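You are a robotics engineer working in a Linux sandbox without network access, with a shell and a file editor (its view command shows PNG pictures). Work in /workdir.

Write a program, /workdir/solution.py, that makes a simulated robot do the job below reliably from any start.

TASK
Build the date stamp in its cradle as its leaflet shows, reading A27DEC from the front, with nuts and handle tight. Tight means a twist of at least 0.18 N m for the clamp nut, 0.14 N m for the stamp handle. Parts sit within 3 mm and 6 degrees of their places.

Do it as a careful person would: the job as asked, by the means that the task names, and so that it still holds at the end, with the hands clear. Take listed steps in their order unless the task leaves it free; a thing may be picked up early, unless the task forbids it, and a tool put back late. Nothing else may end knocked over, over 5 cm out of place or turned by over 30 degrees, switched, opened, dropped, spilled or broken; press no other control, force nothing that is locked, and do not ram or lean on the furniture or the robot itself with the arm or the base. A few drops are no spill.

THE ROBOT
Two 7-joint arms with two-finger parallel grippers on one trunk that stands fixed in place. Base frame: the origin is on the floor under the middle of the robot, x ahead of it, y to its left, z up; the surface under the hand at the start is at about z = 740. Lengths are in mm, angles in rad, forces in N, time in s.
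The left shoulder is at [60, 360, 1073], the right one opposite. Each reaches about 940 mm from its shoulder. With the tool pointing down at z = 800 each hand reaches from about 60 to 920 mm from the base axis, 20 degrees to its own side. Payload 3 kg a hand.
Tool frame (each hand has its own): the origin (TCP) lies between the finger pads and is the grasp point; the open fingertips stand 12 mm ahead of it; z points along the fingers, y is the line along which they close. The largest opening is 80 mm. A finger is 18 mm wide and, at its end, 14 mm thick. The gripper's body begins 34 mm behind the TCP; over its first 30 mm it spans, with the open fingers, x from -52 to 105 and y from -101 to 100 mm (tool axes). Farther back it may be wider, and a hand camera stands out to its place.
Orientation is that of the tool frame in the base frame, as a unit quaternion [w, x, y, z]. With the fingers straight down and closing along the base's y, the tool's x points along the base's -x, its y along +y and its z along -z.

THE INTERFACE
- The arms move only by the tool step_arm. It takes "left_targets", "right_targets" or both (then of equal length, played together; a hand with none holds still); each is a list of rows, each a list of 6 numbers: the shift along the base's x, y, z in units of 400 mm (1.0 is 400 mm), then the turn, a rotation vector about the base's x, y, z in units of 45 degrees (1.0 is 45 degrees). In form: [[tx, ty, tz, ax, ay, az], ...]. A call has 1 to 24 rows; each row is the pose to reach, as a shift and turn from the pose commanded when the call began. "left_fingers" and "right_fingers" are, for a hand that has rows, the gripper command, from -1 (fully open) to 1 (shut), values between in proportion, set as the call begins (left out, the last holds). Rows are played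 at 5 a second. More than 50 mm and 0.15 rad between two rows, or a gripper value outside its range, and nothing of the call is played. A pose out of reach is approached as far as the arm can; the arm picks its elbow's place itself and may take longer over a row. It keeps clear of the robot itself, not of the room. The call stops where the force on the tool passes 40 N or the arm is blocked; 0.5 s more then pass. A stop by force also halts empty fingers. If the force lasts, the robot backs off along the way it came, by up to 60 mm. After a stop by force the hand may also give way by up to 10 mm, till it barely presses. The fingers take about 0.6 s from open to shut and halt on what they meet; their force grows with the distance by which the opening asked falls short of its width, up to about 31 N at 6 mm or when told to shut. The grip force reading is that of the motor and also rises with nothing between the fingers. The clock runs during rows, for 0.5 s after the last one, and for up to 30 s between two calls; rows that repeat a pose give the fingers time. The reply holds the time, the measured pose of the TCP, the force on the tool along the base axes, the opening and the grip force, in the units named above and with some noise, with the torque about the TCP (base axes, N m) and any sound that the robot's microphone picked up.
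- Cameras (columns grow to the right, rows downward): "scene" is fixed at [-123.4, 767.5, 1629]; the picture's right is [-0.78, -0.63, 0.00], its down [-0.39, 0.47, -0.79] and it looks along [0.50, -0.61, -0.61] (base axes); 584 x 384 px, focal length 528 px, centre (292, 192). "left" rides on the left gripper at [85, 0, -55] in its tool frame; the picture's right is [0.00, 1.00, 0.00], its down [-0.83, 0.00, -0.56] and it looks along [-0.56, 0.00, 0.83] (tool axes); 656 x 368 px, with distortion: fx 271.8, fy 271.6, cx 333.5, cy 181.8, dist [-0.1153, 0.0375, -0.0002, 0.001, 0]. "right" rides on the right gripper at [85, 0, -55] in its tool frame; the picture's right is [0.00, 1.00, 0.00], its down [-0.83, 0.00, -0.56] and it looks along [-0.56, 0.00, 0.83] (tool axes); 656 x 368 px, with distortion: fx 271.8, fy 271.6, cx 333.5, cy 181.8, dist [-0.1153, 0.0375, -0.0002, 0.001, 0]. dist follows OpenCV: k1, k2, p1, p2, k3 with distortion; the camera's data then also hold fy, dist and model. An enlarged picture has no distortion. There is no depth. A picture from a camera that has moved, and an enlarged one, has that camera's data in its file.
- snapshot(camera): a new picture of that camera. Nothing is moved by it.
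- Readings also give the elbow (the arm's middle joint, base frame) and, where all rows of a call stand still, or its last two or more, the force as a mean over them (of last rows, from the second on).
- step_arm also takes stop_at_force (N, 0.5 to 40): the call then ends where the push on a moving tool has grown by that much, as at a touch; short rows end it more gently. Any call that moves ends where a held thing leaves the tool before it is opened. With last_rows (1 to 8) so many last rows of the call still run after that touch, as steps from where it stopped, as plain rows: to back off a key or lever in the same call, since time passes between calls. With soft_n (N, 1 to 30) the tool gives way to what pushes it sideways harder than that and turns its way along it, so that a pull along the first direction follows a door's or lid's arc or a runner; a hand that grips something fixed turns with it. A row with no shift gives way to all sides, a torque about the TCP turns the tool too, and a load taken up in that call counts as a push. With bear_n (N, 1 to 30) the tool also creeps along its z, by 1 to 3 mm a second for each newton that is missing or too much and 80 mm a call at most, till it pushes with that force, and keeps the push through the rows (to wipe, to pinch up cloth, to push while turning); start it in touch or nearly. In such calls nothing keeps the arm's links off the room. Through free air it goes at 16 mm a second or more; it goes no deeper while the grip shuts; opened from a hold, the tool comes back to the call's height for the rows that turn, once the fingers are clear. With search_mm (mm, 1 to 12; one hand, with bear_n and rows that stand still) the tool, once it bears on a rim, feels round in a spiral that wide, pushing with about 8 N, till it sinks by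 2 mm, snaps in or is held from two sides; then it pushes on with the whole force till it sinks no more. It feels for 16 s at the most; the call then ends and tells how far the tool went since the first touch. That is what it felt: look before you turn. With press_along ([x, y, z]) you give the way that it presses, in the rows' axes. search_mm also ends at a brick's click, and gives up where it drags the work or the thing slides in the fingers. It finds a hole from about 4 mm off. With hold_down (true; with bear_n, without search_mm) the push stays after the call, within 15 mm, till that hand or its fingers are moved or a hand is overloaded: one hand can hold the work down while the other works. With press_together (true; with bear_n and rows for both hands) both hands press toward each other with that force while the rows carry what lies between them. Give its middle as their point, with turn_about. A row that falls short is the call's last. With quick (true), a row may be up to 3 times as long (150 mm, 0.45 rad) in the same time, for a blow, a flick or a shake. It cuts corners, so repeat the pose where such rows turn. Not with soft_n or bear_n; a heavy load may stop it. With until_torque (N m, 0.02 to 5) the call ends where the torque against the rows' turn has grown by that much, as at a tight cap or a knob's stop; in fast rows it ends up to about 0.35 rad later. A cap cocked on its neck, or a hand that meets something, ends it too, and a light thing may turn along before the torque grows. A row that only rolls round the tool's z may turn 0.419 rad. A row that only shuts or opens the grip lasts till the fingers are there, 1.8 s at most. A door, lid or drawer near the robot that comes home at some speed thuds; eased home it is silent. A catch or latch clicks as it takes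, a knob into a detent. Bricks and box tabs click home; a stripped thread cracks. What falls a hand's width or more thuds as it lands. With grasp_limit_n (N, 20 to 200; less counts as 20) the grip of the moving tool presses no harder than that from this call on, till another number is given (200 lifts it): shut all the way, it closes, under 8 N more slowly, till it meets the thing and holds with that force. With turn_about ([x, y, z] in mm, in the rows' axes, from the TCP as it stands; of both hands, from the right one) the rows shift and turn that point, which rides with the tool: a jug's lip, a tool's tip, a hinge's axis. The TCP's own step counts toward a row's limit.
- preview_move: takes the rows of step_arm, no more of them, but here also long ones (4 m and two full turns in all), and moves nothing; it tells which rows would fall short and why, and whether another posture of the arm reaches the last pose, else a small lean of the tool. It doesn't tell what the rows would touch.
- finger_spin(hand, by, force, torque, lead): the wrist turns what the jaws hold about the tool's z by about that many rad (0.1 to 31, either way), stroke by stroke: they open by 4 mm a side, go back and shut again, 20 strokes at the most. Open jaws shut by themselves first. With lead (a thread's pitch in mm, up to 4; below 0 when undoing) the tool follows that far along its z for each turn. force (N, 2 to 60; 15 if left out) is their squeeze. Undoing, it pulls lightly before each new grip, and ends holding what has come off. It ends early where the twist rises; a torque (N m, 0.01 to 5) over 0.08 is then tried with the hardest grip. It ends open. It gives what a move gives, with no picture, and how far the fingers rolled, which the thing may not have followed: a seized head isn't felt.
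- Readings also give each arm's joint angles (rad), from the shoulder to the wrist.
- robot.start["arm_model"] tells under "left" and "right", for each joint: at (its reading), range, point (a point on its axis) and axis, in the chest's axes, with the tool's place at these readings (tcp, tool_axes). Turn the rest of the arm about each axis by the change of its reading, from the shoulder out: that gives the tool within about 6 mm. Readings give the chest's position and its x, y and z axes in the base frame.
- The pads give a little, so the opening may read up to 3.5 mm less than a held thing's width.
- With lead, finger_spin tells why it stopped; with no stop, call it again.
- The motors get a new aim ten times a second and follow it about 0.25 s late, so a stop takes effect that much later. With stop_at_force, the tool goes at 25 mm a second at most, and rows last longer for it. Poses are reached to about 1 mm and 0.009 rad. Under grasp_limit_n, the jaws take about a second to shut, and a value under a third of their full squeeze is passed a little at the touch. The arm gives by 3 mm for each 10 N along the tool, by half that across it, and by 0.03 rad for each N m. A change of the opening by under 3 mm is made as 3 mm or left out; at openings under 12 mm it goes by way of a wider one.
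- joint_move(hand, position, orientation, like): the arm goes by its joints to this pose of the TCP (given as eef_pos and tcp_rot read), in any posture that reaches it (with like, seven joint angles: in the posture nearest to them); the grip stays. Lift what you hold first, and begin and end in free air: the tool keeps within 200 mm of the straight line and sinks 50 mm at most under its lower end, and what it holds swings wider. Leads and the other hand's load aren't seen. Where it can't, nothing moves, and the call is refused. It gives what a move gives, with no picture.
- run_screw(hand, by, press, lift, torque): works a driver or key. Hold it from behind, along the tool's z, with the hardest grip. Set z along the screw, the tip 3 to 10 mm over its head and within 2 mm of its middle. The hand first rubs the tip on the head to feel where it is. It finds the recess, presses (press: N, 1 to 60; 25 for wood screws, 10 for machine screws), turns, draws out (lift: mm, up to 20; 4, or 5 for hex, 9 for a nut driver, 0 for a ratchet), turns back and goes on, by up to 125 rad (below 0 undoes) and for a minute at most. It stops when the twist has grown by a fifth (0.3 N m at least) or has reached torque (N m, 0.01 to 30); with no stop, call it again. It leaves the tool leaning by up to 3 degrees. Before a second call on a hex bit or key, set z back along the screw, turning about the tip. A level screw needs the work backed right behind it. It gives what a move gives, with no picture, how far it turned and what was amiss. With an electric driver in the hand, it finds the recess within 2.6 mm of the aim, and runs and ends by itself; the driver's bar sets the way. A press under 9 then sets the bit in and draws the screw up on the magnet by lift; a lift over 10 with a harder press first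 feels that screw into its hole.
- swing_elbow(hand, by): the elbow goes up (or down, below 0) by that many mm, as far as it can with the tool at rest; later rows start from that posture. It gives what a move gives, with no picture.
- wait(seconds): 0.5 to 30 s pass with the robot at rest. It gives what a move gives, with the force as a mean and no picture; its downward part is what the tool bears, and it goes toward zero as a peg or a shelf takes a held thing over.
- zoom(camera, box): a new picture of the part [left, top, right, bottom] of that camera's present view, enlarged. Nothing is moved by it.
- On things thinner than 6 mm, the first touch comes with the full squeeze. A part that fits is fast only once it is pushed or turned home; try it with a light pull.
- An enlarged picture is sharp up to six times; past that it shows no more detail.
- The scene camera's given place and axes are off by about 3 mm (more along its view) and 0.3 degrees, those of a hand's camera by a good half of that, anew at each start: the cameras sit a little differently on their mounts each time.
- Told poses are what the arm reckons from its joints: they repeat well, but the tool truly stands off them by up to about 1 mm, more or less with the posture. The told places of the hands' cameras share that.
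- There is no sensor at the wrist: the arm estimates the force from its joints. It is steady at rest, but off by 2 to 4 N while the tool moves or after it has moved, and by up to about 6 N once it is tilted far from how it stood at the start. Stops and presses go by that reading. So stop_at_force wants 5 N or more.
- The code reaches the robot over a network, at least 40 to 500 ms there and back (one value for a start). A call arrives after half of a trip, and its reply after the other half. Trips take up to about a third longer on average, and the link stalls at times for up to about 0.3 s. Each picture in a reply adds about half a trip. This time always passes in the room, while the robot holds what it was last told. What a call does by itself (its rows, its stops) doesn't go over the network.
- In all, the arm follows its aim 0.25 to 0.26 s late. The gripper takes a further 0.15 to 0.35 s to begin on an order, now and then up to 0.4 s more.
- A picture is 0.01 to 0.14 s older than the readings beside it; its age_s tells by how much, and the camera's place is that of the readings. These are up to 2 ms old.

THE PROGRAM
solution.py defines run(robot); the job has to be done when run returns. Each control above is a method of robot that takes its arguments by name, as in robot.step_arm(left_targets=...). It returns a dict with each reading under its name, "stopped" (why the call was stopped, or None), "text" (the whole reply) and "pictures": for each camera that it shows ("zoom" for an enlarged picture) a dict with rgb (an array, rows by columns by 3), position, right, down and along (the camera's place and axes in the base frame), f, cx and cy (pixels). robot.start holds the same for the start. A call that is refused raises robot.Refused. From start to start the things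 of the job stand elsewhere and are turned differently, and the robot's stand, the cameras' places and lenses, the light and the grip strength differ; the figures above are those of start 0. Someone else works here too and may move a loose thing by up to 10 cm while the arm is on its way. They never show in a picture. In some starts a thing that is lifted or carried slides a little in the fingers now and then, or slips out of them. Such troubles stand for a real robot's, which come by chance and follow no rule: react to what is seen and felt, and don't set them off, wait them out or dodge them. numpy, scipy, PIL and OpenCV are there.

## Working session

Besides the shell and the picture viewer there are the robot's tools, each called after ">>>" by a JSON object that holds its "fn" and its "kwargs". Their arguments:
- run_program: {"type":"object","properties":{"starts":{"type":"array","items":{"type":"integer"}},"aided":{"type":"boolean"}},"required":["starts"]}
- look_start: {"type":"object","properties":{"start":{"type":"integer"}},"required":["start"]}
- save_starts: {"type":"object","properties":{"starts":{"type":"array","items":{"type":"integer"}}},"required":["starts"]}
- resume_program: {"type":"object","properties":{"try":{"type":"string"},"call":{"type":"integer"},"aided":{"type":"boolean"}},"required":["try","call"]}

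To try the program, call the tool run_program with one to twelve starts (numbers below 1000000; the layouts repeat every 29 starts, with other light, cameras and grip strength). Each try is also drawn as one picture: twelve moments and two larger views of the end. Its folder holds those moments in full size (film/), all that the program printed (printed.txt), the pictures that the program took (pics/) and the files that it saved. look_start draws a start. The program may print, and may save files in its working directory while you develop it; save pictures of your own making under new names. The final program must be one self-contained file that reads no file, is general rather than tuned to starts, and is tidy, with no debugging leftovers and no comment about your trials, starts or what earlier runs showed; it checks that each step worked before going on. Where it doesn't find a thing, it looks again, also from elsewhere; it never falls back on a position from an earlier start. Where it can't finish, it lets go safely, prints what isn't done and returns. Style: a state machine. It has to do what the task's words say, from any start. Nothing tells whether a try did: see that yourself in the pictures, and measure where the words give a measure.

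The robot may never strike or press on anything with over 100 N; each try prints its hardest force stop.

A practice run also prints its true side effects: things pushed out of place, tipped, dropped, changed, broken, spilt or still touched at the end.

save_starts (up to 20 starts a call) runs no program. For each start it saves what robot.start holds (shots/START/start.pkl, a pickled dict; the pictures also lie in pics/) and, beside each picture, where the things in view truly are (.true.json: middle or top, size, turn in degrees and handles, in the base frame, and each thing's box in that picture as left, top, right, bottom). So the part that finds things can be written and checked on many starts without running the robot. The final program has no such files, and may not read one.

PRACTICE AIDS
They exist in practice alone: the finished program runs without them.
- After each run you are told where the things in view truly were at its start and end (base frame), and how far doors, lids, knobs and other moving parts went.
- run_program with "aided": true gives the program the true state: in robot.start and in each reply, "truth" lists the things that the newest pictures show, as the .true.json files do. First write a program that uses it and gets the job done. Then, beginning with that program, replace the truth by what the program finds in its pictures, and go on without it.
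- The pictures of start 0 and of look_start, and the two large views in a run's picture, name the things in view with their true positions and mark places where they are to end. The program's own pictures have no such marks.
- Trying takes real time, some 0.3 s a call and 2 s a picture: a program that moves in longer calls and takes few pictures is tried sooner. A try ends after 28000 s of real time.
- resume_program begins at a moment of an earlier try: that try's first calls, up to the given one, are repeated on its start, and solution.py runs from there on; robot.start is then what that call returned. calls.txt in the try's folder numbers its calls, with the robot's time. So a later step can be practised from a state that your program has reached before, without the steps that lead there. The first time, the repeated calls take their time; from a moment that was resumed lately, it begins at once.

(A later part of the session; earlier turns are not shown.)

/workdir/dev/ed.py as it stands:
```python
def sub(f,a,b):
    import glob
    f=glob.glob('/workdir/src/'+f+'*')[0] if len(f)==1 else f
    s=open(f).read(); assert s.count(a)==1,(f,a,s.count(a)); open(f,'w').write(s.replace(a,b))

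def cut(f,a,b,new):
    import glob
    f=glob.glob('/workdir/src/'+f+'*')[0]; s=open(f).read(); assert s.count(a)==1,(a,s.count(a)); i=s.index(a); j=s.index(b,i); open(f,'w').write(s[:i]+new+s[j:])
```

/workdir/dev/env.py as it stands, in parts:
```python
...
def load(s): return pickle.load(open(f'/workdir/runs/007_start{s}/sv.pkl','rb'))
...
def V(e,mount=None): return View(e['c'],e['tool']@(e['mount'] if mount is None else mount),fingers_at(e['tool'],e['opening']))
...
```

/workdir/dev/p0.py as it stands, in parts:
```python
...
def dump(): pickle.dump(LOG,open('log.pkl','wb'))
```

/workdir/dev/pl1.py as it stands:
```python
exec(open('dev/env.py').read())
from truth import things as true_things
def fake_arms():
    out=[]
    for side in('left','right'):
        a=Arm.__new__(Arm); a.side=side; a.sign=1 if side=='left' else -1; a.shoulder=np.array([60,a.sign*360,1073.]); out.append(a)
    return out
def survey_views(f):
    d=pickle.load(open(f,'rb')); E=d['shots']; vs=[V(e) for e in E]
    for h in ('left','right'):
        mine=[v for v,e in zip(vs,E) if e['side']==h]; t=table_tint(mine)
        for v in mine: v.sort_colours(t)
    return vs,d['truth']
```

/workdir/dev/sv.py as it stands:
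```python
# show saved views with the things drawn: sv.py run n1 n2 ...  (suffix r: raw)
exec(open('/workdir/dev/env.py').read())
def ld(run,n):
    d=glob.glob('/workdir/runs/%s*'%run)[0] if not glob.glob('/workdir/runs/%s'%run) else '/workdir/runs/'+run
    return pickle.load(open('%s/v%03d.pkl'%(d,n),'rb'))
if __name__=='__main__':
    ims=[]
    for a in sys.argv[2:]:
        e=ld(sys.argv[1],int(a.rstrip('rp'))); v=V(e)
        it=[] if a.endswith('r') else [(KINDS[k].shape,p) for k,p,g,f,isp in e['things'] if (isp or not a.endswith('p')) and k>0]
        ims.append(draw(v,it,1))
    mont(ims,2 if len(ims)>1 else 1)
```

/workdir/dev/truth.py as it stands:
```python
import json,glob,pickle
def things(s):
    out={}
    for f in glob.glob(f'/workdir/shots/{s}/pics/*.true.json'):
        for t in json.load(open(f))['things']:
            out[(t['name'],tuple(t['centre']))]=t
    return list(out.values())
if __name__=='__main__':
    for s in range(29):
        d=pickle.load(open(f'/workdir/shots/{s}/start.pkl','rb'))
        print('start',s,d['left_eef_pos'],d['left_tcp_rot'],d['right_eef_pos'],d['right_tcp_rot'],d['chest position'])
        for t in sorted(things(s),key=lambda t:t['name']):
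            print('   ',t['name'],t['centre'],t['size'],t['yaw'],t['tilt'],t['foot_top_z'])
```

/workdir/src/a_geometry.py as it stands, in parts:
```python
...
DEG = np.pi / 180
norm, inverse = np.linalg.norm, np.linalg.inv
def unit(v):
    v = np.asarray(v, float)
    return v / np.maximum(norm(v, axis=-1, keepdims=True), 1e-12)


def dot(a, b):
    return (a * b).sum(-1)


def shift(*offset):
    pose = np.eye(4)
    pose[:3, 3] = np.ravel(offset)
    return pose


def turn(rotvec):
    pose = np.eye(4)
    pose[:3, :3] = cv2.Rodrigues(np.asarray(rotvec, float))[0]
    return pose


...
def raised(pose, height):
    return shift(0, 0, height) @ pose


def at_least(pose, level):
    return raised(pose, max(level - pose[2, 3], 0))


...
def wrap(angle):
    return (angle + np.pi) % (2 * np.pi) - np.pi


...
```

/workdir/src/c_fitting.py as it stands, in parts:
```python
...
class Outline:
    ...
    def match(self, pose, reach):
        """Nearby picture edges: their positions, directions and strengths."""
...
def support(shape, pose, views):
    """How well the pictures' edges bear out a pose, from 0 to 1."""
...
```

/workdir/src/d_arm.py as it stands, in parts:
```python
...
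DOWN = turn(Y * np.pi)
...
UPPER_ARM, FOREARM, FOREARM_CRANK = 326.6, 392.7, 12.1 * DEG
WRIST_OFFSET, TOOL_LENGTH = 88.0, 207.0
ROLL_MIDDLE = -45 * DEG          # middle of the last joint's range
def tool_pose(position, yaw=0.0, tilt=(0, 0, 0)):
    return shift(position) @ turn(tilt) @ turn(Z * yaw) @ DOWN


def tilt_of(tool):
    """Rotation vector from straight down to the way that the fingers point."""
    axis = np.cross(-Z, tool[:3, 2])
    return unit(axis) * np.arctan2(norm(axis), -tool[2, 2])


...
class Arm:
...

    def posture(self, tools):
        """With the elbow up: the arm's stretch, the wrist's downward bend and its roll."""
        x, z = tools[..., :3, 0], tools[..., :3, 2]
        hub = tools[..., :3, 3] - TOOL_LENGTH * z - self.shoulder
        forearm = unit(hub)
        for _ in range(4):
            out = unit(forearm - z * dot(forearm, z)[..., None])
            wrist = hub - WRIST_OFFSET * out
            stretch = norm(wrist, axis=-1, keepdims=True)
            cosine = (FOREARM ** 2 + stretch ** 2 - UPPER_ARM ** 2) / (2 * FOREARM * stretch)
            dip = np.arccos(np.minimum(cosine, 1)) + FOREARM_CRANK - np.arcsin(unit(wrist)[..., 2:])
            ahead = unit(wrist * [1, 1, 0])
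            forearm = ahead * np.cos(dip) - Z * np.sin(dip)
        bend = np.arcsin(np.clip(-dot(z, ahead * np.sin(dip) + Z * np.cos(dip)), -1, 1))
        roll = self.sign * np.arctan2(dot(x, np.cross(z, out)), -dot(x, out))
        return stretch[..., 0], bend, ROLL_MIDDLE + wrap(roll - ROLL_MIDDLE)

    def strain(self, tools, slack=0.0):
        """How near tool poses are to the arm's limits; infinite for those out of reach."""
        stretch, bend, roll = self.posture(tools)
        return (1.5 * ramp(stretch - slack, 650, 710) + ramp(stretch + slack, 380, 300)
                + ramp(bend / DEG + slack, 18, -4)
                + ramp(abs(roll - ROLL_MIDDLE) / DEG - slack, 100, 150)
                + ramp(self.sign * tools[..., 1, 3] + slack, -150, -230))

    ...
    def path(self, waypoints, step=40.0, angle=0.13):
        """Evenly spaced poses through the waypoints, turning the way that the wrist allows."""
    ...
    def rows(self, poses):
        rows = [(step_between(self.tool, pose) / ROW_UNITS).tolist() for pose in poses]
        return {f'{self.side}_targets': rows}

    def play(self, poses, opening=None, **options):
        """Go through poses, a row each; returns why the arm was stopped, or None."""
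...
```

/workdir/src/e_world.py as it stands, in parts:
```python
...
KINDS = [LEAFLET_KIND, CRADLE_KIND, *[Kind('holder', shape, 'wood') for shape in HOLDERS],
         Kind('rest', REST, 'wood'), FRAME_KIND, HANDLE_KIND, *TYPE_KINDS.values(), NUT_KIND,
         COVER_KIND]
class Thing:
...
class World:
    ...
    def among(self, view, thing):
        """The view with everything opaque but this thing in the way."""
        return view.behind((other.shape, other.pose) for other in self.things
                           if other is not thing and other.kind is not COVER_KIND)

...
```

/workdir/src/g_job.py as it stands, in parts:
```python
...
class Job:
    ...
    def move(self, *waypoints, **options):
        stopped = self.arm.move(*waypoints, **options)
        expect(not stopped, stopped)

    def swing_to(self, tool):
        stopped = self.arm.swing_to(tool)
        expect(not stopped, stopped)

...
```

```bash
cd /workdir && awk '$2>1365' runs/028_start25/calls.txt | tr '\n' ';' | cut -c1-1100; echo; awk '$2>258 && $2<288' runs/028_start21/calls.txt | tr '\n' ';'; grep -n "plan \|ELBOW" runs/028_start25/trace.txt | tail -24 | cut -c1-170 | sed -n '1p;6,9p;20,24p'; grep -B12 -m1 "^Refused" runs/028_start25/trace.txt | grep "solution\|line" | cut -c1-100;  grep -h ELBOW runs/028_start{8,17,7,18,4,5}/trace.txt | awk 'NR%4==1' | cut -c1-140 | head -20
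```

```text
589 1366.7 s step_arm;590 1368.7 s step_arm;591 1370.9 s step_arm;592 1372.7 s step_arm;593 1373.0 s zoom;594 1384.4 s step_arm;595 1386.9 s joint_move;596 1388.9 s step_arm;597 1399.8 s step_arm;598 1407.8 s step_arm;599 1419.0 s step_arm;600 1433.7 s step_arm;601 1443.9 s step_arm;602 1458.0 s step_arm;603 1470.0 s step_arm;604 1481.6 s step_arm;605 1490.1 s step_arm;606 1504.4 s step_arm;607 1518.0 s step_arm;608 1527.1 s step_arm;609 1542.1 s step_arm;610 1553.2 s step_arm;611 1575.2 s step_arm;

138 259.7 s step_arm;139 259.9 s zoom;140 262.9 s step_arm;141 264.6 s step_arm;142 266.6 s step_arm;143 268.2 s step_arm;144 268.4 s zoom;145 277.6 s step_arm;146 279.3 s joint_move;147 281.4 s joint_move;148 283.7 s joint_move;149 285.7 s step_arm;150 287.4 s step_arm;379:      ELBOW left [355.9, 340.2, 1208.9] [-0.1   0.93  0.64  1.41 -0.6   1.   -2.98] [735.3  96.4 852.9]
404:      ELBOW right [338.1, -222.2, 1175.0] [ 0.62  1.04 -0.64  1.61 -0.95 -0.34 -1.71] [ 790.  -186.1  799.1]
407:    plan ('right', 33.5, 'lean', np.float64(39.1), '[-0.12 -0.03 58.86]', 'tilts', [44, 39], '[600.   0. 740. 105.   0.]', False) 9s
436:    plan ('right', 33.5, 'lean', np.float64(39.1), '[-0.12 -0.03 58.86]', 'tilts', [44, 39], '[ 600. -120.  740.  150.    0.]', False) 9s
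465:    plan ('right', 33.5, 'lean', np.float64(39.1), '[-0.12 -0.03 58.86]', 'tilts', [44, 39], '[ 600. -120.  740.  135.    0.]', False) 6s
784:    plan ('right', 33.5, 'lean', np.float64(39.1), '[-0.12 -0.03 58.86]', 'tilts', [44, 39], '[600.   0. 740. 105.   0.]', False) 13s
813:    plan ('right', 33.5, 'lean', np.float64(39.1), '[-0.12 -0.03 58.86]', 'tilts', [44, 39], '[ 600. -120.  740.  105.    0.]', False) 9s
842:    plan ('right', 33.5, 'lean', np.float64(39.1), '[-0.12 -0.03 58.86]', 'tilts', [44, 39], '[588. 120. 740. 120.   0.]', False) 8s
870:    plan ('right', 33.5, 'lean', np.float64(39.1), '[-0.12 -0.03 58.86]', 'tilts', [44, 39], '[600.   0. 740.  90.   0.]', False) 10s
898:      ELBOW right [245.9, -429.1, 1332.8] [-0.68  0.46  0.86  2.17 -1.04  0.3  -3.52] [ 667.3 -209.6  941.4]
  File "solution.py", line 704, in swing_to
      ELBOW left [366.0, 346.1, 1187.0] [-0.12  1.    0.66  1.4  -0.67  0.96 -3.33] [734.1  97.8 815.6]
      ELBOW right [311.1, -334.0, 1279.9] [-0.09  0.66  0.61  1.91  0.58  0.64 -1.9 ] [600.3  -0.5 866.9]
      ELBOW right [1.1, -424.0, 1388.0] [ 0.57 -0.51 -0.27  2.73 -0.17  0.92 -0.22] [ 406.5 -251.8 1009.9]
      ELBOW left [315.9, 368.9, 1275.9] [-0.28  0.72  0.87  1.95 -0.75  0.83 -3.37] [584.1  48.6 856. ]
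      ELBOW right [296.1, -425.1, 1289.1] [-0.45  0.62  0.56  2.02 -1.02  0.24 -2.94] [ 705.3 -246.1  866.8]
      ELBOW right [263.0, -521.0, 1270.9] [-0.88  0.71  0.71  2.21 -2.03  0.34 -1.46] [ 605.2 -372.6  784.3]
      ELBOW right [228.0, -489.8, 1321.0] [-0.93  0.5   0.76  2.3  -1.74  0.25 -1.66] [ 604.7 -373.5  853.1]
      ELBOW left [99.0, 158.2, 1326.8] [ 1.65  0.47 -0.72  2.34 -0.89  0.76 -0.71] [434.3  44.3 844.2]
      ELBOW left [111.0, 102.1, 1267.1] [ 1.56  0.72 -0.62  2.26 -0.87  0.63 -0.6 ] [432.4  43.1 756.3]
      ELBOW right [-1.1, -428.0, 1386.8] [ 0.58 -0.52 -0.29  2.74 -0.18  0.91 -0.34] [ 406.6 -254.  1010.2]
      ELBOW right [290.1, -426.1, 1295.0] [-0.33  0.57  0.13  1.97  0.21  0.33  0.82] [ 714.6 -489.   853.5]
      ELBOW right [295.0, -530.2, 1223.1] [-0.82  0.9   0.73  2.01  0.79 -0.23  1.18] [ 699.2 -493.   781.1]
      ELBOW right [266.1, -475.0, 1298.9] [-0.7   0.58  0.59  2.08  0.87 -0.01  1.3 ] [ 701.2 -495.6  871.1]
      ELBOW right [242.0, -411.0, 1339.0] [-0.54  0.4   0.64  2.27  0.72  0.58 -0.96] [ 594.1 -247.7  870.8]
      ELBOW left [365.0, 343.0, 1187.9] [-0.11  1.    0.65  1.4  -0.67  0.96 -3.32] [733.9  98.2 813.8]
```

```bash
cd /workdir; python3 -c "
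import pickle,numpy as np
np.set_printoptions(precision=2,suppress=True,linewidth=200)
d=pickle.load(open('shots/25/start.pkl','rb')); m=d['arm_model']['right']
for k in m: print(k,np.array(m[k]).round(2).tolist())"; ls dev
```

```text
at [0.24, -0.08, 0.1, 2.17, 0.01, 1.05, 0.34]
range [[-2.86, 2.86], [-1.73, 1.73], [-2.86, 2.86], [0.1, 3.04], [-2.86, 2.86], [-0.58, 3.12], [-3.65, 2.08]]
point [[60.0, -360.0, 0.0], [60.0, -360.0, 0.0], [35.3, -366.1, 315.0], [112.7, -338.4, 321.6], [465.5, -213.5, 202.3], [465.5, -213.5, 202.3], [548.6, -184.3, 95.4]]
axis [[0.0, 0.0, 1.0], [-0.24, 0.97, 0.0], [-0.08, -0.02, 1.0], [-0.34, 0.94, -0.01], [0.82, 0.29, -0.5], [-0.33, 0.94, 0.0], [0.0, 0.0, -1.0]]
build.py
c1.py
c2.py
c3.py
c4.py
cal0.pkl
collect.py
dbg.py
ed.py
env.py
ev.sh
g1.py
g2.py
g3.py
g4.py
g5.py
glyphs.pkl
k1.py
k2.py
k3.py
k4.py
lib0.py
m.png
m1.py
m2.png
m3.png
mont.py
p0.py
p1.py
p1a.py
p2.py
p3.py
p4.py
p5.py
p6.py
p7.py
p8.py
p_elbow.py
pl1.py
pl2.py
q1.py
q2.py
q3.py
q4.py
q5.py
r1.py
sv.py
truth.py
vis0.py
w1.py
w2.py
w3.pyTraceback (most recent call last):
  File "<string>", line 5, in <module>
    for k in m: print(k,np.array(m[k]).round(2).tolist())
                        ~~~~~~~~~~~~~~~~~~~~^^^
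numpy._core._exceptions._UFuncOutputCastingError: Cannot cast ufunc 'multiply' output from dtype('float64') to dtype('bool') with casting rule 'same_kind'
```

```bash
cd /workdir && head -8 dev/p_elbow.py; cat dev/build.py; cat > dev/p_ref.py <<'EOF'
np.set_printoptions(suppress=True,precision=2,linewidth=200)
def run(robot):
    a=Arm(robot,'right'); print(a.joints,a.tool[:3,3],tilt_of(a.tool)/DEG,np.array(a.posture(a.tool)))
    g=shift(-0.12,0,58.86)@turn(Y*39.1*DEG)@DOWN
    for lean in (39.1,-39.1):
        g=shift(-0.12,0,58.86)@turn(Y*lean*DEG)@DOWN
        T=shift(600,0,740)@turn(Z*105*DEG)@g
        if a.strain(T,4)<np.inf: break
    print(lean,a.posture(T)); T=at_least(T,a.tool[2,3])
    for t in a.path([T],step=200,angle=.8)[:-1]:
        print(t[:3,3],tilt_of(t)/DEG,np.array(a.posture(t)),a.strain(t,4))
        o=np.roll(Rotation.from_matrix(t[:3,:3]).as_quat(),1)
        try: a.swing_to(t); print('ok',a.joints)
        except robot.Refused as e:
            print(e); print(robot.preview_move(**a.rows(a.path([t])))['text'][:300])
            print(a.move(t),a.joints,robot.wait(seconds=.5)['right_elbow'])
EOF
python3 dev/build.py dev/p_ref.py
```

```text
np.set_printoptions(suppress=True,precision=2,linewidth=200)
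def run(robot):
    class R:
        def __getattr__(s,n): return getattr(robot,n)
    st=robot.start
    print([k for k in st])
    a=Arm.__new__(Arm); a.robot=robot; a.side='right'; a.sign=-1; a.shoulder=np.array([60,-360,1073.]); a.read(st)
    last=[st]
import glob,sys
# usage: build.py [upto-letter] [extra files...]
args=sys.argv[1:]
upto=args.pop(0) if args and len(args[0])==1 else 'z'
fs=[f for f in sorted(glob.glob('/workdir/src/*.py')) if f.split('/')[-1][0]<=upto]+args
open('/workdir/solution.py','w').write('\n\n\n'.join(open(f).read().strip('\n') for f in fs)+'\n')
```

>>> {"fn": "resume_program", "kwargs": {"try": "028_start25", "call": 595}}

```text
start 25: the program ran to its end; ended at 1415 s after 17 calls; force stops 0; side effects: stamp handle is still touched; picture: runs/029_start25/film.png
truly, at the start (base frame, mm): type frame middle [583.0, -117.0, 762.0], turned -63.0 degrees; letter a type middle [681.0, 203.0, 756.0], turned 152.0 degrees; figure two type middle [685.0, 452.0, 756.0], turned -105.0 degrees; figure seven type middle [558.0, 381.0, 756.0], turned 159.0 degrees; letter d type middle [540.0, 123.0, 756.0], turned -134.0 degrees; letter e type middle [610.0, 3.0, 756.0], turned -12.0 degrees; letter c type middle [834.0, 358.0, 756.0], turned 19.0 degrees; clear cover middle [714.0, -157.0, 760.0], turned -91.0 degrees; clamp nut middle [817.0, -28.0, 749.0], turned -32.0 degrees; clamp nut middle [835.0, -274.0, 749.0], turned -70.0 degrees; stamp handle middle [813.0, -182.0, 755.0], turned 4.0 degrees; figure three type middle [620.0, 310.0, 762.0], turned -90.0 degrees; figure four type middle [620.0, 270.0, 762.0], turned -90.0 degrees; figure holder middle [620.0, 290.0, 749.0], turned -90.0 degrees; cover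 rest middle [682.0, -285.0, 746.0], turned -104.0 degrees; letter b type middle [740.0, 330.0, 762.0], turned -90.0 degrees
truly, at the end (base frame, mm): type frame middle [735.0, 25.0, 782.0], turned -90.0 degrees; letter a type middle [735.0, 73.0, 772.0], turned -90.0 degrees; figure two type middle [735.0, 54.0, 772.0], turned -90.0 degrees; figure seven type middle [735.0, 34.0, 772.0], turned -90.0 degrees; letter d type middle [735.0, 15.0, 772.0], turned -90.0 degrees; letter e type middle [735.0, -5.0, 772.0], turned -90.0 degrees; letter c type middle [735.0, -24.0, 772.0], turned -90.0 degrees; clear cover middle [735.0, 24.0, 796.0], turned -90.0 degrees; clamp nut middle [735.0, 98.0, 805.0], turned 98.0 degrees; clamp nut middle [735.0, -48.0, 805.0], turned 53.0 degrees; stamp handle middle [606.0, -22.0, 882.0], turned -114.0 degrees; figure four type middle [620.0, 270.0, 762.0], turned -90.0 degrees; figure holder middle [620.0, 290.0, 749.0], turned -90.0 degrees; cover rest middle [682.0, -285.0, 746.0], turned -104.0 degrees; figure three type middle [620.0, 310.0, 762.0], turned -90.0 degrees; letter holder middle [740.0, 290.0, 749.0], turned -90.0 degrees
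[-0.29  0.77  0.56  1.75 -1.41  0.24 -2.6 ] [ 763.2 -159.5  887.1] [  8.59 -36.17   0.  ] [669.1    0.41  -1.  ]
39.1 (array(629.93), np.float64(0.8557646299747043), np.float64(-0.7335930101850217))
[ 736.01 -132.94  887.1 ] [  0.86 -31.83   0.  ] [565.61   0.18  -3.31] 0.698124673073539
it found no way there; nothing moved
every row is in reach
None [-0.26  0.71  0.62  1.81 -1.34  0.45 -3.33] [320.9, -381.2, 1268.1]
[ 708.81 -106.37  887.1 ] [ -6.86 -27.49   0.  ] [552.07   0.29   2.05] inf
ok [ 0.9   0.64 -0.54  1.92 -0.08  0.28  1.55]
[681.62 -79.81 887.1 ] [-14.59 -23.15   0.  ] [559.05   0.45   1.33] 0.11716266796378734
ok [ 0.91  0.61 -0.47  1.87 -0.33  0.52  1.07]
[654.42 -53.24 887.1 ] [-22.32 -18.8    0.  ] [574.52   0.62   0.62] 0.0
ok [ 0.98  0.63 -0.47  1.79 -0.36  0.74  0.43]
[627.23 -26.68 887.1 ] [-30.04 -14.46   0.  ] [596.56   0.78  -0.09] 0.0
ok [ 0.99  0.67 -0.39  1.68 -0.39  1.   -0.23]
[600.03  -0.12 887.1 ] [-37.77 -10.12   0.  ] [623.57   0.92  -0.8 ] 0.0
ok [ 1.07  0.76 -0.42  1.54 -0.34  1.23 -0.95]
```

```bash
cd /workdir && cat > /tmp/e.py <<'EOF'
exec(open('dev/ed.py').read())
cut('d', '    def posture(self, tools):', '\n    def strain', '''    def posture(self, tools):
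        """With the elbow up: the arm's stretch, the wrist's downward bend and its roll."""
        x, z = tools[..., :3, 0], tools[..., :3, 2]
        hub = tools[..., :3, 3] - TOOL_LENGTH * z - self.shoulder
        out = forward = unit(np.cross(z, np.cross(Z, hub)))
        for _ in range(3):
            wrist = hub - WRIST_OFFSET * out
            stretch = norm(wrist, axis=-1, keepdims=True)
            cosine = (FOREARM ** 2 + stretch ** 2 - UPPER_ARM ** 2) / (2 * FOREARM * stretch)
            dip = np.arccos(np.minimum(cosine, 1)) + FOREARM_CRANK - np.arcsin(unit(wrist)[..., 2:])
            ahead = unit(wrist * [1, 1, 0])
            forearm = ahead * np.cos(dip) - Z * np.sin(dip)
            # A nearly straight wrist leaves a sideways lean to the elbow.
            forearm += forward * np.maximum(0.45 - dot(forearm, forward), 0)[..., None]
            out = unit(forearm - z * dot(forearm, z)[..., None])
        bend = np.arcsin(np.clip(-dot(z, ahead * np.sin(dip) + Z * np.cos(dip)), -1, 1))
        roll = self.sign * np.arctan2(dot(x, np.cross(z, out)), -dot(x, out))
        return stretch[..., 0], bend, ROLL_MIDDLE + wrap(roll - ROLL_MIDDLE)
''')
EOF
python3 /tmp/e.py; cat > dev/p_ik.py <<'EOF'
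import pickle
def run(robot):
    a=Arm(robot,'left'); r=np.random.default_rng(int(abs(robot.start['left_eef_pos'][0])*10)); D=[]
    b=Arm(robot,'right'); b.swing_to(b.home); a.swing_to(a.home)
    rd=a.read; last=[None]
    def read(rep): last[0]=rep; return rd(rep)
    a.read=read
    def rec(): return (a.joints.copy(),a.tool.copy(),np.array(last[0]['left_elbow']))
    while len(D)<30:
        T=tool_pose((r.uniform(430,720),r.uniform(0,400),850),r.uniform(-3.14,3.14),np.r_[r.uniform(-.6,.6),r.uniform(-.7,.2),0])
        if a.strain(T,14)==np.inf or abs(a.posture(T)[2]-ROLL_MIDDLE)>2.6 or abs(T[2,1])>.4: continue
        e=[T]
        try:
            a.swing_to(raised(T,120)); e.append(rec())
            a.play([raised(T,120)]*20); e.append(rec())
            a.move(raised(T,55),step=30); e.append(rec())
            a.move(T,step=4,stop_at_force=8); e.append(rec())
            a.play([T]*20); e.append(rec())
            a.move(raised(T,120),step=10); e.append(rec())
        except robot.Refused as x: print(x); a.move(raised(T,120))
        D.append(e)
    pickle.dump((robot.start['arm_model'],D),open('ik.pkl','wb'))
EOF
python3 dev/build.py dev/p_ik.py
```

```text
(no output)
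```

>>> {"fn": "run_program", "kwargs": {"starts": [27], "aided": true}}

```text
start 27: the program ran to its end; ended at 660 s after 231 calls; force stops 0; side effects: none; picture: runs/030_start27/film.png
truly, at the start (base frame, mm): type frame middle [592.0, -234.0, 762.0], turned 126.0 degrees; letter a type middle [633.0, 60.0, 756.0], turned -159.0 degrees; figure two type middle [557.0, 105.0, 756.0], turned 170.0 degrees; figure seven type middle [623.0, 396.0, 756.0], turned -18.0 degrees; letter d type middle [802.0, -89.0, 756.0], turned 55.0 degrees; letter e type middle [684.0, 121.0, 756.0], turned 100.0 degrees; letter c type middle [797.0, 172.0, 756.0], turned -143.0 degrees; clear cover middle [632.0, -57.0, 755.0], turned 130.0 degrees; clamp nut middle [731.0, -228.0, 749.0], turned -91.0 degrees; clamp nut middle [804.0, -325.0, 749.0], turned 54.0 degrees; stamp handle middle [804.0, -460.0, 755.0], turned 160.0 degrees; figure four type middle [620.0, 170.0, 762.0], turned -90.0 degrees; figure three type middle [620.0, 210.0, 762.0], turned -90.0 degrees; figure holder middle [620.0, 190.0, 749.0], turned -90.0 degrees; letter b type middle [740.0, 230.0, 762.0], turned -90.0 degrees; letter holder middle [740.0, 190.0, 749.0], turned -90.0 degrees
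truly, at the end (base frame, mm): type frame middle [592.0, -234.0, 762.0], turned 126.0 degrees; letter a type middle [633.0, 60.0, 756.0], turned -159.0 degrees; figure two type middle [557.0, 105.0, 756.0], turned 170.0 degrees; figure seven type middle [623.0, 396.0, 756.0], turned -18.0 degrees; letter d type middle [802.0, -89.0, 756.0], turned 55.0 degrees; letter e type middle [684.0, 121.0, 756.0], turned 100.0 degrees; letter c type middle [797.0, 172.0, 756.0], turned -143.0 degrees; clear cover middle [632.0, -57.0, 755.0], turned 130.0 degrees; clamp nut middle [731.0, -228.0, 749.0], turned -91.0 degrees; clamp nut middle [804.0, -325.0, 749.0], turned 54.0 degrees; stamp handle middle [804.0, -460.0, 755.0], turned 160.0 degrees; figure four type middle [620.0, 170.0, 762.0], turned -90.0 degrees; figure three type middle [620.0, 210.0, 762.0], turned -90.0 degrees; figure holder middle [620.0, 190.0, 749.0], turned -90.0 degrees; letter b type middle [740.0, 230.0, 762.0], turned -90.0 degrees; letter holder middle [740.0, 190.0, 749.0], turned -90.0 degrees
```

```bash
cd /workdir && cat > /tmp/t.py <<'EOF'
exec(open('dev/pl1.py').read())
m,D=pickle.load(open('runs/030_start27/ik.pkl','rb')); a=fake_arms()[0]
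def lat(j,T,el):
    hub=T[:3,3]-207*T[:3,2]-a.shoulder; return (el-a.shoulder)@unit(np.cross(Z,hub))
print('bend side roll | elbow lateral at: swing, still, hover, down, still, up | q5 q6 q7 at down | strt')
for e in sorted(D,key=lambda e:a.posture(e[0])[1]):
    T=e[0]; s,b,r=a.posture(T); hub=T[:3,3]-207*T[:3,2]-a.shoulder
    if len(e)>6: print('%4d %4d %4d |'%(b/DEG,np.arcsin(T[:3,2]@unit(np.cross(Z,hub)))/DEG,r/DEG),*['%4d'%lat(*x) for x in e[1:]],'|',(e[4][0][4:]/DEG).round().astype(int),int(s))
EOF
python3 /tmp/t.py
```

```text
bend side roll | elbow lateral at: swing, still, hover, down, still, up | q5 q6 q7 at down | strt
 -17  -27 -107 |  -10  -10  -49  -78  -78  -10 | [ 109   31 -160] 361
 -15   43   97 |  114  113  219  283  286  275 | [-123   88  119] 295
 -13   -5    9 |   -2   -3  -21  -32  -34   -3 | [105  -1 -73] 320
  -4  -24  -52 |    0    0   22   45   45    2 | [ 69   7 -81] 422
  -3   24 -138 |  -36  -36   -3   38   38  -35 | [ -88   22 -104] 295
   0   30  -68 |  -37  -36    0   42   41  -36 | [-85  31 -45] 317
   5   -3 -120 |   -2   -1   -2    0    0   -2 | [  14    5 -126] 375
   8   -7   41 |   -5   -5   -2    0    0   -5 | [20 10 36] 525
  11   22  -15 |    1    2  -11  -22  -22    2 | [-43  18 -13] 425
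  11   38  100 |  -71  -72  -86  -97  -99  -71 | [-32  21  88] 520
  13  -14  -52 |    1    1    6   14   14    2 | [ 29  16 -53] 457
  13  -23 -143 |   46   45   12  -34  -34   44 | [  60   29 -153] 326
  16   36   95 |    4    4   42   70   71    5 | [-72  49 100] 414
  16   -3 -146 |    1    2    0   -4   -5    5 | [  11   17 -148] 322
  16    7  -49 |    3    2    4    4    4    2 | [-20  18 -47] 364
  18   22   -7 |  -17  -16    0   20   20  -17 | [-51  30  -4] 329
  19   27   92 |  -37  -36  -50  -60  -60  -39 | [-25  25  78] 526
  19   -7   15 |   -2   -2   -2    2    2    0 | [15 21 16] 427
  21    3 -132 |   -5   -5   -7   -8   -8   -2 | [  -3   22 -135] 481
  22   -7   41 |    0    0   -4   -8   -8    0 | [18 23 40] 386
  26  -14  102 |    0    0    1    2    2    0 | [ 24  29 106] 470
  30  -11 -154 |    2    3    4    7    8    5 | [  14   32 -151] 522
  31   31  -13 |  -37  -36  -43  -47  -48  -36 | [-27  40 -24] 546
  37  -14   87 |  -24  -24  -33  -40  -40  -23 | [31 43 82] 495
  39   -7  -41 |    2    2    3    4    3    4 | [  8  41 -40] 583
  39  -19  -29 |   25   25   29   32   32   25 | [ 14  43 -21] 562
  41   20    6 |  -17  -17  -24  -30  -31  -14 | [-18  46   0] 489
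  44   19 -191 |    0    0    1    1    1    1 | [ -25   50 -193] 455
  57   15  -27 |  -56  -56  -65  -76  -76  -56 | [  2  60 -41] 531
  69   11  -32 |  -19  -20  -19  -19  -20  -16 | [ -5  73 -36] 638
```

```bash
cd /workdir && for s in 17 4; do echo == $s; sed -n '/INSPECT/,$p' runs/028_start$s/trace.txt | grep -i -m14 "cover" | cut -c1-130; done; echo == 8; sed -n '/INSPECT fit clear cover/,/INSPECT fit right/p' runs/028_start8/trace.txt | sed 's/np.float64//' | cut -c1-150
```

```text
== 17
    v16 locate True cover None [525.6 -51.  745.6  97.3  19.6] 0.62
    v17 cover [-0.05 -0.17 -0.1   0.1   0.1  -0.32] 0.29
  !! the cover is not as it was last seen open 15.6 [ 532.8  -49.   820.1 -173.6  160.6]
110 RECOVER fit type frame right 1.5
    v19 locate True cover None [528.4 -50.8 748.8  96.9  15.8] 0.57
    v20 cover [-0.54  0.1  -0.15 -0.07 -0.13  0.08] 0.6
    v21 held cover [-0.27  0.01 -0.23  0.02 -0.24 -0.1 ] 0.57
    v22 held cover [ 0.01  0.01  0.02  0.01 -0.01  0.  ] 0.59
669 INSPECT fit clear cover right 0.5
    v94 locate True cover None [ 792.3 -360.1  740.8   44.7    0.3] 0.64
676 PICK fit clear cover right 0.5
    v95 cover [ 0.01 -0.32 -0.57  0.14 -0.05 -0.01] 0.67
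    v96 held cover [-0.17 -0.03 -1.19  0.01 -0.38 -0.04] 0.65
692 CARRY fit clear cover right 0.5
== 4
    v21 locate True cover None [ 634.5 -261.9  747.6   76.    19.3] 0.57
    v22 cover [-2.17 -0.06  0.36 -0.24 -0.84  0.14] 0.21
  !! the cover is not as it was last seen open 16.5 [ 628.2 -260.8  822.5  -14.5  160.9]
158 RECOVER fit type frame right 2.0
    v24 locate True cover None [ 631.1 -259.4  751.6   76.2   11.2] 0.54
    v25 cover [-0.26 -0.18 -0.09 -0.14 -0.67 -0.18] 0.32
  !! the cover is not as it was last seen open 16.2 [ 635.2 -260.4  826.7  166.1  168.6]
185 RECOVER fit type frame right 3.5
    v27 locate True cover None [ 631.4 -259.8  752.7 -104.     0.6] 0.59
    v28 cover [ 0.21  0.82 -0.13  0.11  0.32  0.1 ] 0.64
    v29 held cover [ 0.13 -0.15  0.36  0.01 -0.36 -0.12] 0.57
    v30 held cover [ 0.03  0.05 -0.01 -0.    0.03 -0.07] 0.64
625 INSPECT fit clear cover left 0.5
    v88 locate True cover None [ 541.5 -142.9  741.3  134.8    0.7] 0.55
== 8
476 INSPECT fit clear cover left 0.5
    v77 locate True cover None [ 614.4 -134.1  742.    10.1    0.4] 0.67
    plan ('left', 36, 'lean', (0.0), '[ 0.  0. 11.]', 'tilts', [0, 0], '[735.3  26.  788.6 -90.    0.1]', True) 0s
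485 PICK fit clear cover left 0.5
    v78 cover [ 0.5  -0.25 -0.95  0.2  -0.12  0.08] 0.72
    feel [ 0.09 -0.1  -0.55  0.24  0.2  -0.06]
    feel [ 0.28  0.24  0.55  0.24  0.2  -0.06]
    shut 35.4 31.0
    v79 held cover [-0.06  0.08  0.74  0.    0.09  0.26] 0.62
500 CARRY fit clear cover left 0.5
    plan ('left', 36, 'lean', (0.1), '[-0.06 -0.08 11.74]', 'tilts', [0, 0], '[735.3  26.  788.6 -90.    0.1]', True) 0s
    v80 held cover [-1.31 -0.08 -1.51 -0.06  1.33 -0.12] 0.54
511 CARRY fit clear cover left 1.0
    plan ('left', 36, 'lean', (1.4), '[-1.33 -0.01 10.19]', 'tilts', [0, 1], '[735.3  26.  788.6 -90.    0.1]', True) 0s
    v81 held cover [-0.2  -0.05 -0.5   0.    0.42  0.03] 0.55
514 INSERT fit clear cover left 1.0
    v82 frame [ 0.24 -0.94 -0.22  0.    0.   -0.09] 0.77
    feel [ 0.14 -0.41  0.5   0.13 -0.36 -0.04]
    feel [-0.06 -0.71  7.5   0.29 -0.03 -0.04]
      R the left tool went since the first touch: [-2.6, 0.0, 0.2] | stopped in row 3 (left hand): it sank and bears again, or is held from two sides;
  !! it did not go home open 35.4 [733.6  25.9 800.8  90.1 178. ]
525 RECOVER fit clear cover left 2.0
528 CARRY fit clear cover left 2.0
    plan ('left', 36, 'lean', (1.8), '[-1.52  0.04  9.68]', 'tilts', [1, 2], '[735.5  25.1 788.4 -90.1   0.1]', True) 0s
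    v83 held cover [ 0.37  0.01  0.1  -0.01  0.64 -0.05] 0.56
532 INSERT fit clear cover left 2.0
    v84 frame [-1.2  -0.11  0.13 -0.   -0.    0.07] 0.75
    feel [ 0.45  0.17 -0.34 -0.28  0.05  0.1 ]
    feel [-0.15 -0.73  6.66  0.61 -0.04 -0.22]
542 VERIFY fit clear cover left 2.0
    v85 frame [-0.03  0.24 -0.23  0.   -0.    0.04] 0.8
    v86 ? [ 0.89 -0.75  0.    0.    0.    0.  ] 0.47
    seat clear cover True [ 0.89 -0.75 -0.  ]
542 INSPECT fit right clamp nut left 0.5
```

```bash
cd /workdir && python3 dev/build.py dev/dbg.py && python3 dev/sv.py 028_start8 79p 80p 83p 83r; for s in 17 7 18 4 5 25; do grep -h "held cover" runs/028_start$s/trace.txt | cut -c1-70 | tr '\n' ' '; echo; done
```

```text
    v21 held cover [-0.27  0.01 -0.23  0.02 -0.24 -0.1 ] 0.57     v22 held cover [ 0.01  0.01  0.02  0.01 -0.01  0.  ] 0.59     v96 held cover [-0.17 -0.03 -1.19  0.01 -0.38 -0.04] 0.65     v97 held cover [ 0.09 -0.05  0.22  0.   -0.13 -0.09] 0.7 
    v83 held cover [ 0.32 -0.   -0.3   0.03 -0.14 -0.01] 0.51     v84 held cover [-0.02  0.01  0.03 -0.02  0.05  0.03] 0.48 
    v89 held cover [ 0.46  0.05 -0.3   0.    0.2  -0.2 ] 0.63     v90 held cover [-0.26 -0.08  0.04  0.   -0.08 -0.12] 0.62 
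    v29 held cover [ 0.13 -0.15  0.36  0.01 -0.36 -0.12] 0.57     v30 held cover [ 0.03  0.05 -0.01 -0.    0.03 -0.07] 0.64     v90 held cover [-0.26 -0.05 -0.17 -0.    0.15 -0.15] 0.65     v91 held cover [ 0.13 -0.08 -0.41  0.    0.46 -0.19] 0.63 
    v88 held cover [-0.26 -0.06 -0.55  0.01 -0.03  0.24] 0.67     v89 held cover [-0.02  0.09  0.02 -0.01  0.14 -0.03] 0.68 
    v23 held cover [-4.3   0.04 -0.15 -0.19  1.17 -0.13] 0.68     v24 held cover [ 0.02 -0.04  0.08 -0.   -0.26  0.02] 0.67     v88 held cover [ 0.07  0.08  0.62 -0.    0.14  0.01] 0.72     v89 held cover [-0.4   0.14  0.19 -0.01 -0.19  0.12] 0.63 
```

View /workdir/dev/m.png

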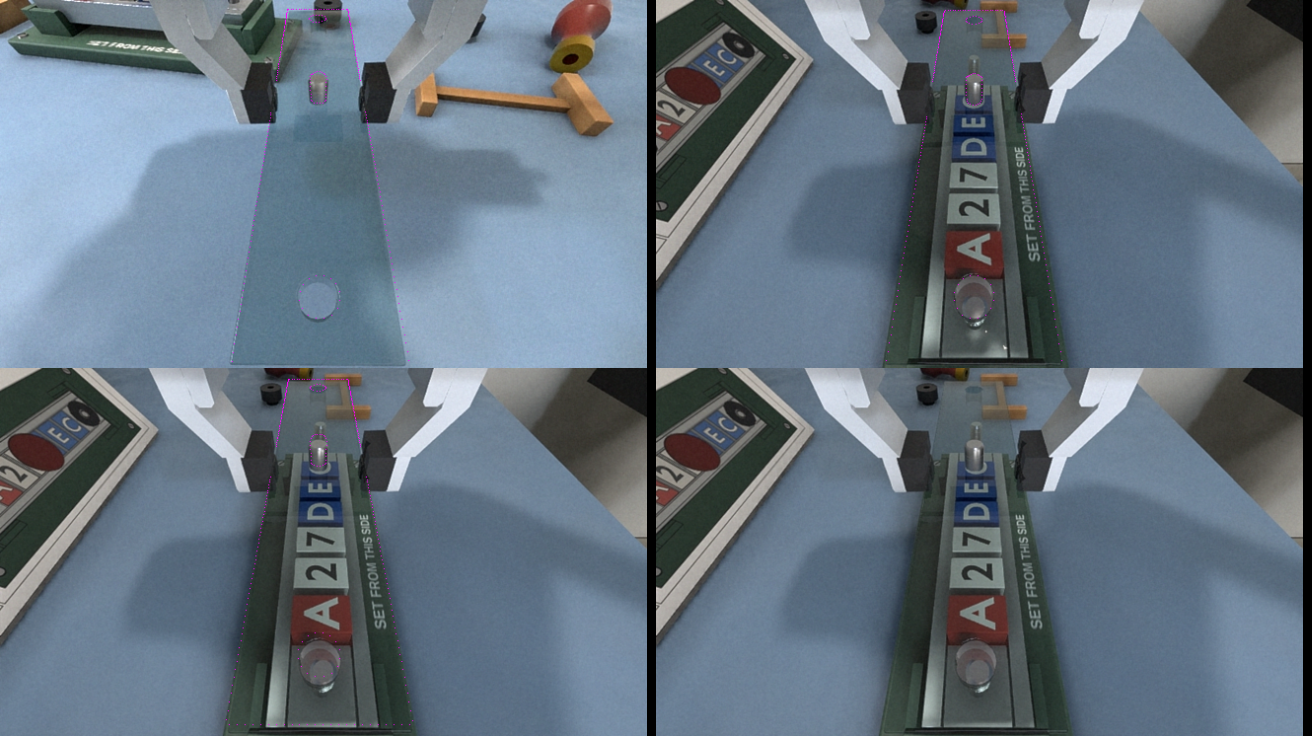

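```bash
cd /workdir && sed -n '/^def freedom/,$p' src/c_fitting.py; cat dev/sv.py | head -12
```

```text
def freedom(shifts, turns=(0, 0, 0), axes=np.eye(4), lever=(0, 0, 0)):
    """Rows of pose changes, each as large as its expected error (mm, degrees).

    lever leads from the point that the body turns about to the body's origin.
    """
    rows = np.diag(np.r_[shifts, np.multiply(turns, DEG)])
    rows = np.hstack([rows[:, :3] @ axes[:3, :3].T, rows[:, 3:] @ axes[:3, :3].T])
    rows[:, :3] += np.cross(rows[:, 3:], lever)
    return rows[norm(rows, axis=1) > 0]


def search(shape, pose, views, free, trials=500):
    """Coarse fit: a shrinking random search for the pose whose edges best meet the pictures'."""
    random = np.random.default_rng(0)
    for spread in (1.0, 0.3):
        tables = []
        for outline in outlines(shape, pose, views, 300):
            uv, across = outline.pixels(pose)
            slopes = outline.slopes(pose, free * spread, across)
            typical = np.percentile(norm(slopes, axis=1), 75)
            reach = int(np.clip(2.5 * typical, 5, 90))
            tables.append((outline.ridges(uv, across, reach), slopes, reach, typical))
        if not tables:
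            break
        best = np.zeros((1, len(free)))
        for width in (1.0, 0.5, 0.25, 0.12, 0.06):
            tries = best[random.integers(len(best), size=trials)]
            tries = np.vstack([best, tries + width * random.normal(size=tries.shape)])
            score = np.zeros(len(tries))
            for ridges, slopes, reach, typical in tables:
                slack = max(1.0, 0.3 * width * typical)
                half = min(int(2 * slack), reach)
                bell = -0.25 * (np.arange(-half, half + 1) / slack) ** 2
                table = ndimage.grey_dilation(ridges, structure=bell[None], mode='constant')
                table[:, [0, -1]] = 0
                at = np.clip(np.rint(tries @ slopes.T).astype(int) + reach, 0, 2 * reach)
                score += table[np.arange(len(table)), at].mean(1) / len(tables)
            best = tries[np.argsort(0.004 * (tries ** 2).sum(1) - score)[:12]]
        pose = moved(pose, best[0] @ free * spread)
    return pose


def refine(shape, pose, views, free, reaches=(5, 3, 2), prior=None):
    """Fine fit by robust least squares, held lightly to the prior pose."""
    done = np.zeros(len(free))
    if prior is not None:
        done = np.linalg.lstsq(free.T, step_between(prior, pose), rcond=None)[0]
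    for reach in reaches:
        matches = [(o, *o.match(pose, reach)) for o in outlines(shape, pose, views)]
        if not matches:
            break
        slopes = np.vstack([o.slopes(pose, free, across) for o, _, across, _ in matches])
        strength = np.concatenate([m[3] for m in matches])
        for _ in range(4):
            miss = np.concatenate([o.misses(pose, uv, across) for o, uv, across, _ in matches])
            weighted = slopes.T * (0.1 * strength ** 2 / (1 + (miss / (0.35 * reach)) ** 2))
            step = -np.linalg.solve(weighted @ slopes + np.eye(len(free)), weighted @ miss + done)
            done += step
            pose = moved(pose, step @ free)
    return pose


def support(shape, pose, views):
    """How well the pictures' edges bear out a pose, from 0 to 1."""
    scores = []
    for outline in outlines(shape, pose, views):
        slack = max(1.2, 0.3 * outline.view.scale(apply(pose, shape.middle)))
        uv, across, strength = outline.match(pose, int(2 * slack + 0.5))
        scores.append(strength * np.exp(-0.5 * (outline.misses(pose, uv, across) / slack) ** 2))
    return float(np.concatenate(scores).mean()) if scores else 0.0


def fit(shape, pose, views, free):
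    """The best pose near a guess, and its support."""
    found = refine(shape, search(shape, pose, views, free), views, free, prior=pose)
    return found, support(shape, found, views)


# show saved views with the things drawn: sv.py run n1 n2 ...  (suffix r: raw)
exec(open('/workdir/dev/env.py').read())
def ld(run,n):
    d=glob.glob('/workdir/runs/%s*'%run)[0] if not glob.glob('/workdir/runs/%s'%run) else '/workdir/runs/'+run
    return pickle.load(open('%s/v%03d.pkl'%(d,n),'rb'))
if __name__=='__main__':
    ims=[]
    for a in sys.argv[2:]:
        e=ld(sys.argv[1],int(a.rstrip('rp'))); v=V(e)
        it=[] if a.endswith('r') else [(KINDS[k].shape,p) for k,p,g,f,isp in e['things'] if (isp or not a.endswith('p')) and k>0]
        ims.append(draw(v,it,1))
    mont(ims,2 if len(ims)>1 else 1)
```

```bash
cd /workdir && cat > /tmp/t.py <<'EOF'
__name__='x'
exec(open('dev/sv.py').read())
import re
for d in sorted(glob.glob('runs/028*')):
    st=None; small=[]
    for l in open(d+'/trace.txt'):
        if l[0].isdigit(): st=l.split()[1]
        m=re.match(r'\s+v(\d+) held (\w+) \[(.*)\] ([\d.]+)',l)
        if m and st=='CARRY':
            ch=np.array(m[3].split(),float)
            e=ld(d[5:],int(m[1])); v=V(e); w=World(); w.things=[Thing(KINDS[k],p) for k,p,*_ in e['things']]; t=next(t for t,x in zip(w.things,e['things']) if x[4])
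            s=support(t.shape,t.pose,[w.among(v,t)])
            if abs(ch[:3]).max()>.45 or abs(ch[3:]).max()>.4: print(d[-7:],m[1],m[2],ch,m[4],round(s,2))
            else: small.append(round(float(m[4])-s,2))
    print('  small',max(small))
EOF
python3 /tmp/t.py
```

```text
  small 0.04
start18 68 type [ 0.45 -0.12  2.39 -0.   -0.21 -0.  ] 0.84 0.32
start18 142 handle [-0.22  0.05  1.56 -0.    1.06 -0.09] 0.73 0.22
start18 148 handle [ 1.22  0.03 -1.01  0.03 -2.05 -0.06] 0.75 0.66
  small 0.08
start21 19 type [-0.03  0.02  2.84  0.22  1.17  0.11] 0.92 0.34
  small 0.0
  small 0.09
_start4 82 type [ 0.36 -0.06  1.69  0.   -0.09 -0.01] 0.85 0.33
_start4 91 cover [ 0.13 -0.08 -0.41  0.    0.46 -0.19] 0.63 0.58
  small 0.03
  small 0.02
  small 0.01
_start8 34 type [ 0.43  0.05  1.9  -0.    0.01 -0.  ] 0.82 0.35
_start8 48 type [ 0.36 -0.06  1.37 -0.    0.04 -0.01] 0.79 0.34
_start8 80 cover [-1.31 -0.08 -1.51 -0.06  1.33 -0.12] 0.54 0.43
_start8 81 cover [-0.2  -0.05 -0.5   0.    0.42  0.03] 0.55 0.46
_start8 83 cover [ 0.37  0.01  0.1  -0.01  0.64 -0.05] 0.56 0.38
_start8 138 handle [ 1.14 -0.02  0.91 -0.   -1.23  0.02] 0.75 0.2
  small 0.08
```

```bash
cd /workdir && cat > dev/drops.py <<'EOF'
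import glob,sys,re
for d in sorted(sum([glob.glob('/workdir/runs/%s*'%a) for a in sys.argv[1:]],[])):
    try: L=open(d+'/trace.txt').read().split('\n')
    except: continue
    loc=plan=st=''
    for i,l in enumerate(L):
        if l[:1].isdigit(): st=' '.join(l.split()[:2])
        if 'locate True' in l: loc=re.sub(r'\s+',' ',l.split('True')[1])[:30]
        if 'plan (' in l: plan=re.sub(r'\s+',' ',l.split("'")[-2][:16]+l.split("'")[-1][:7])
        if '!!' in l and ('left the tool' in l or 'slipped out' in l):
            nxt=next((re.sub(r'\s+',' ',x.split('new')[1]) for x in L[i:i+25] if ' new ' in x),None)
            print(d[14:],st,loc,'->',plan,'AT',re.sub(r'\s+',' ',l.split('[')[-1])[:19],'NEW',nxt)
EOF
python3 dev/drops.py 01 02
```

```text
021_start1 318 PICK  type 7 [596.2 21.5 740.5 -0.9 -> [735.7 -15.4 756, True) AT 596.6 21.5 814.6 -0 NEW  type 7 [597.2 22.9 740. -0.4 0. ] 0.62
021_start1 709 PICK  cover None [ 691.9 -483.4 740 -> [735.5 -24.7 788, True) AT  690.3 -482.9 800.5 NEW  cover None [ 689.6 -482.3 740.8 135.7 1. ] 0.46
024_start1 486 CARRY  type E [852.6 219.2 739.9 151 -> [536. -71. 740. , False AT 685.7 67.2 830.1 71 NEW  type None [759.6 96.9 748. 80.1 90. ] 0.89
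024_start8 131 CARRY  frame None [ 863.1 -149.2 740 -> [ 687. -439. 74, False AT  625.9 -355.1 826.6 NEW  frame None [ 617.5 -404.9 740. 102.6 0. ] 0.71
028_start18 371 CARRY  type E [411. 145.1 739.6 49.9 -> [ 635.1 -104.8 , True) AT 458.1 94. 849.8 21. NEW  type E [451.2 101.2 740. 24.3 0. ] 0.6
028_start21 128 CARRY  type A [815.9 11.6 739.4 92.8 -> [612. 72. 740. , False AT 604.7 66.9 840.2 63 NEW  type None [641. -1.3 748. -50. 90. ] 0.81
028_start21 268 CARRY  type None [640.9 -0.5 747.4 - -> [556. 204. 748. , False AT 535.8 203.6 826.9 0 NEW None
```

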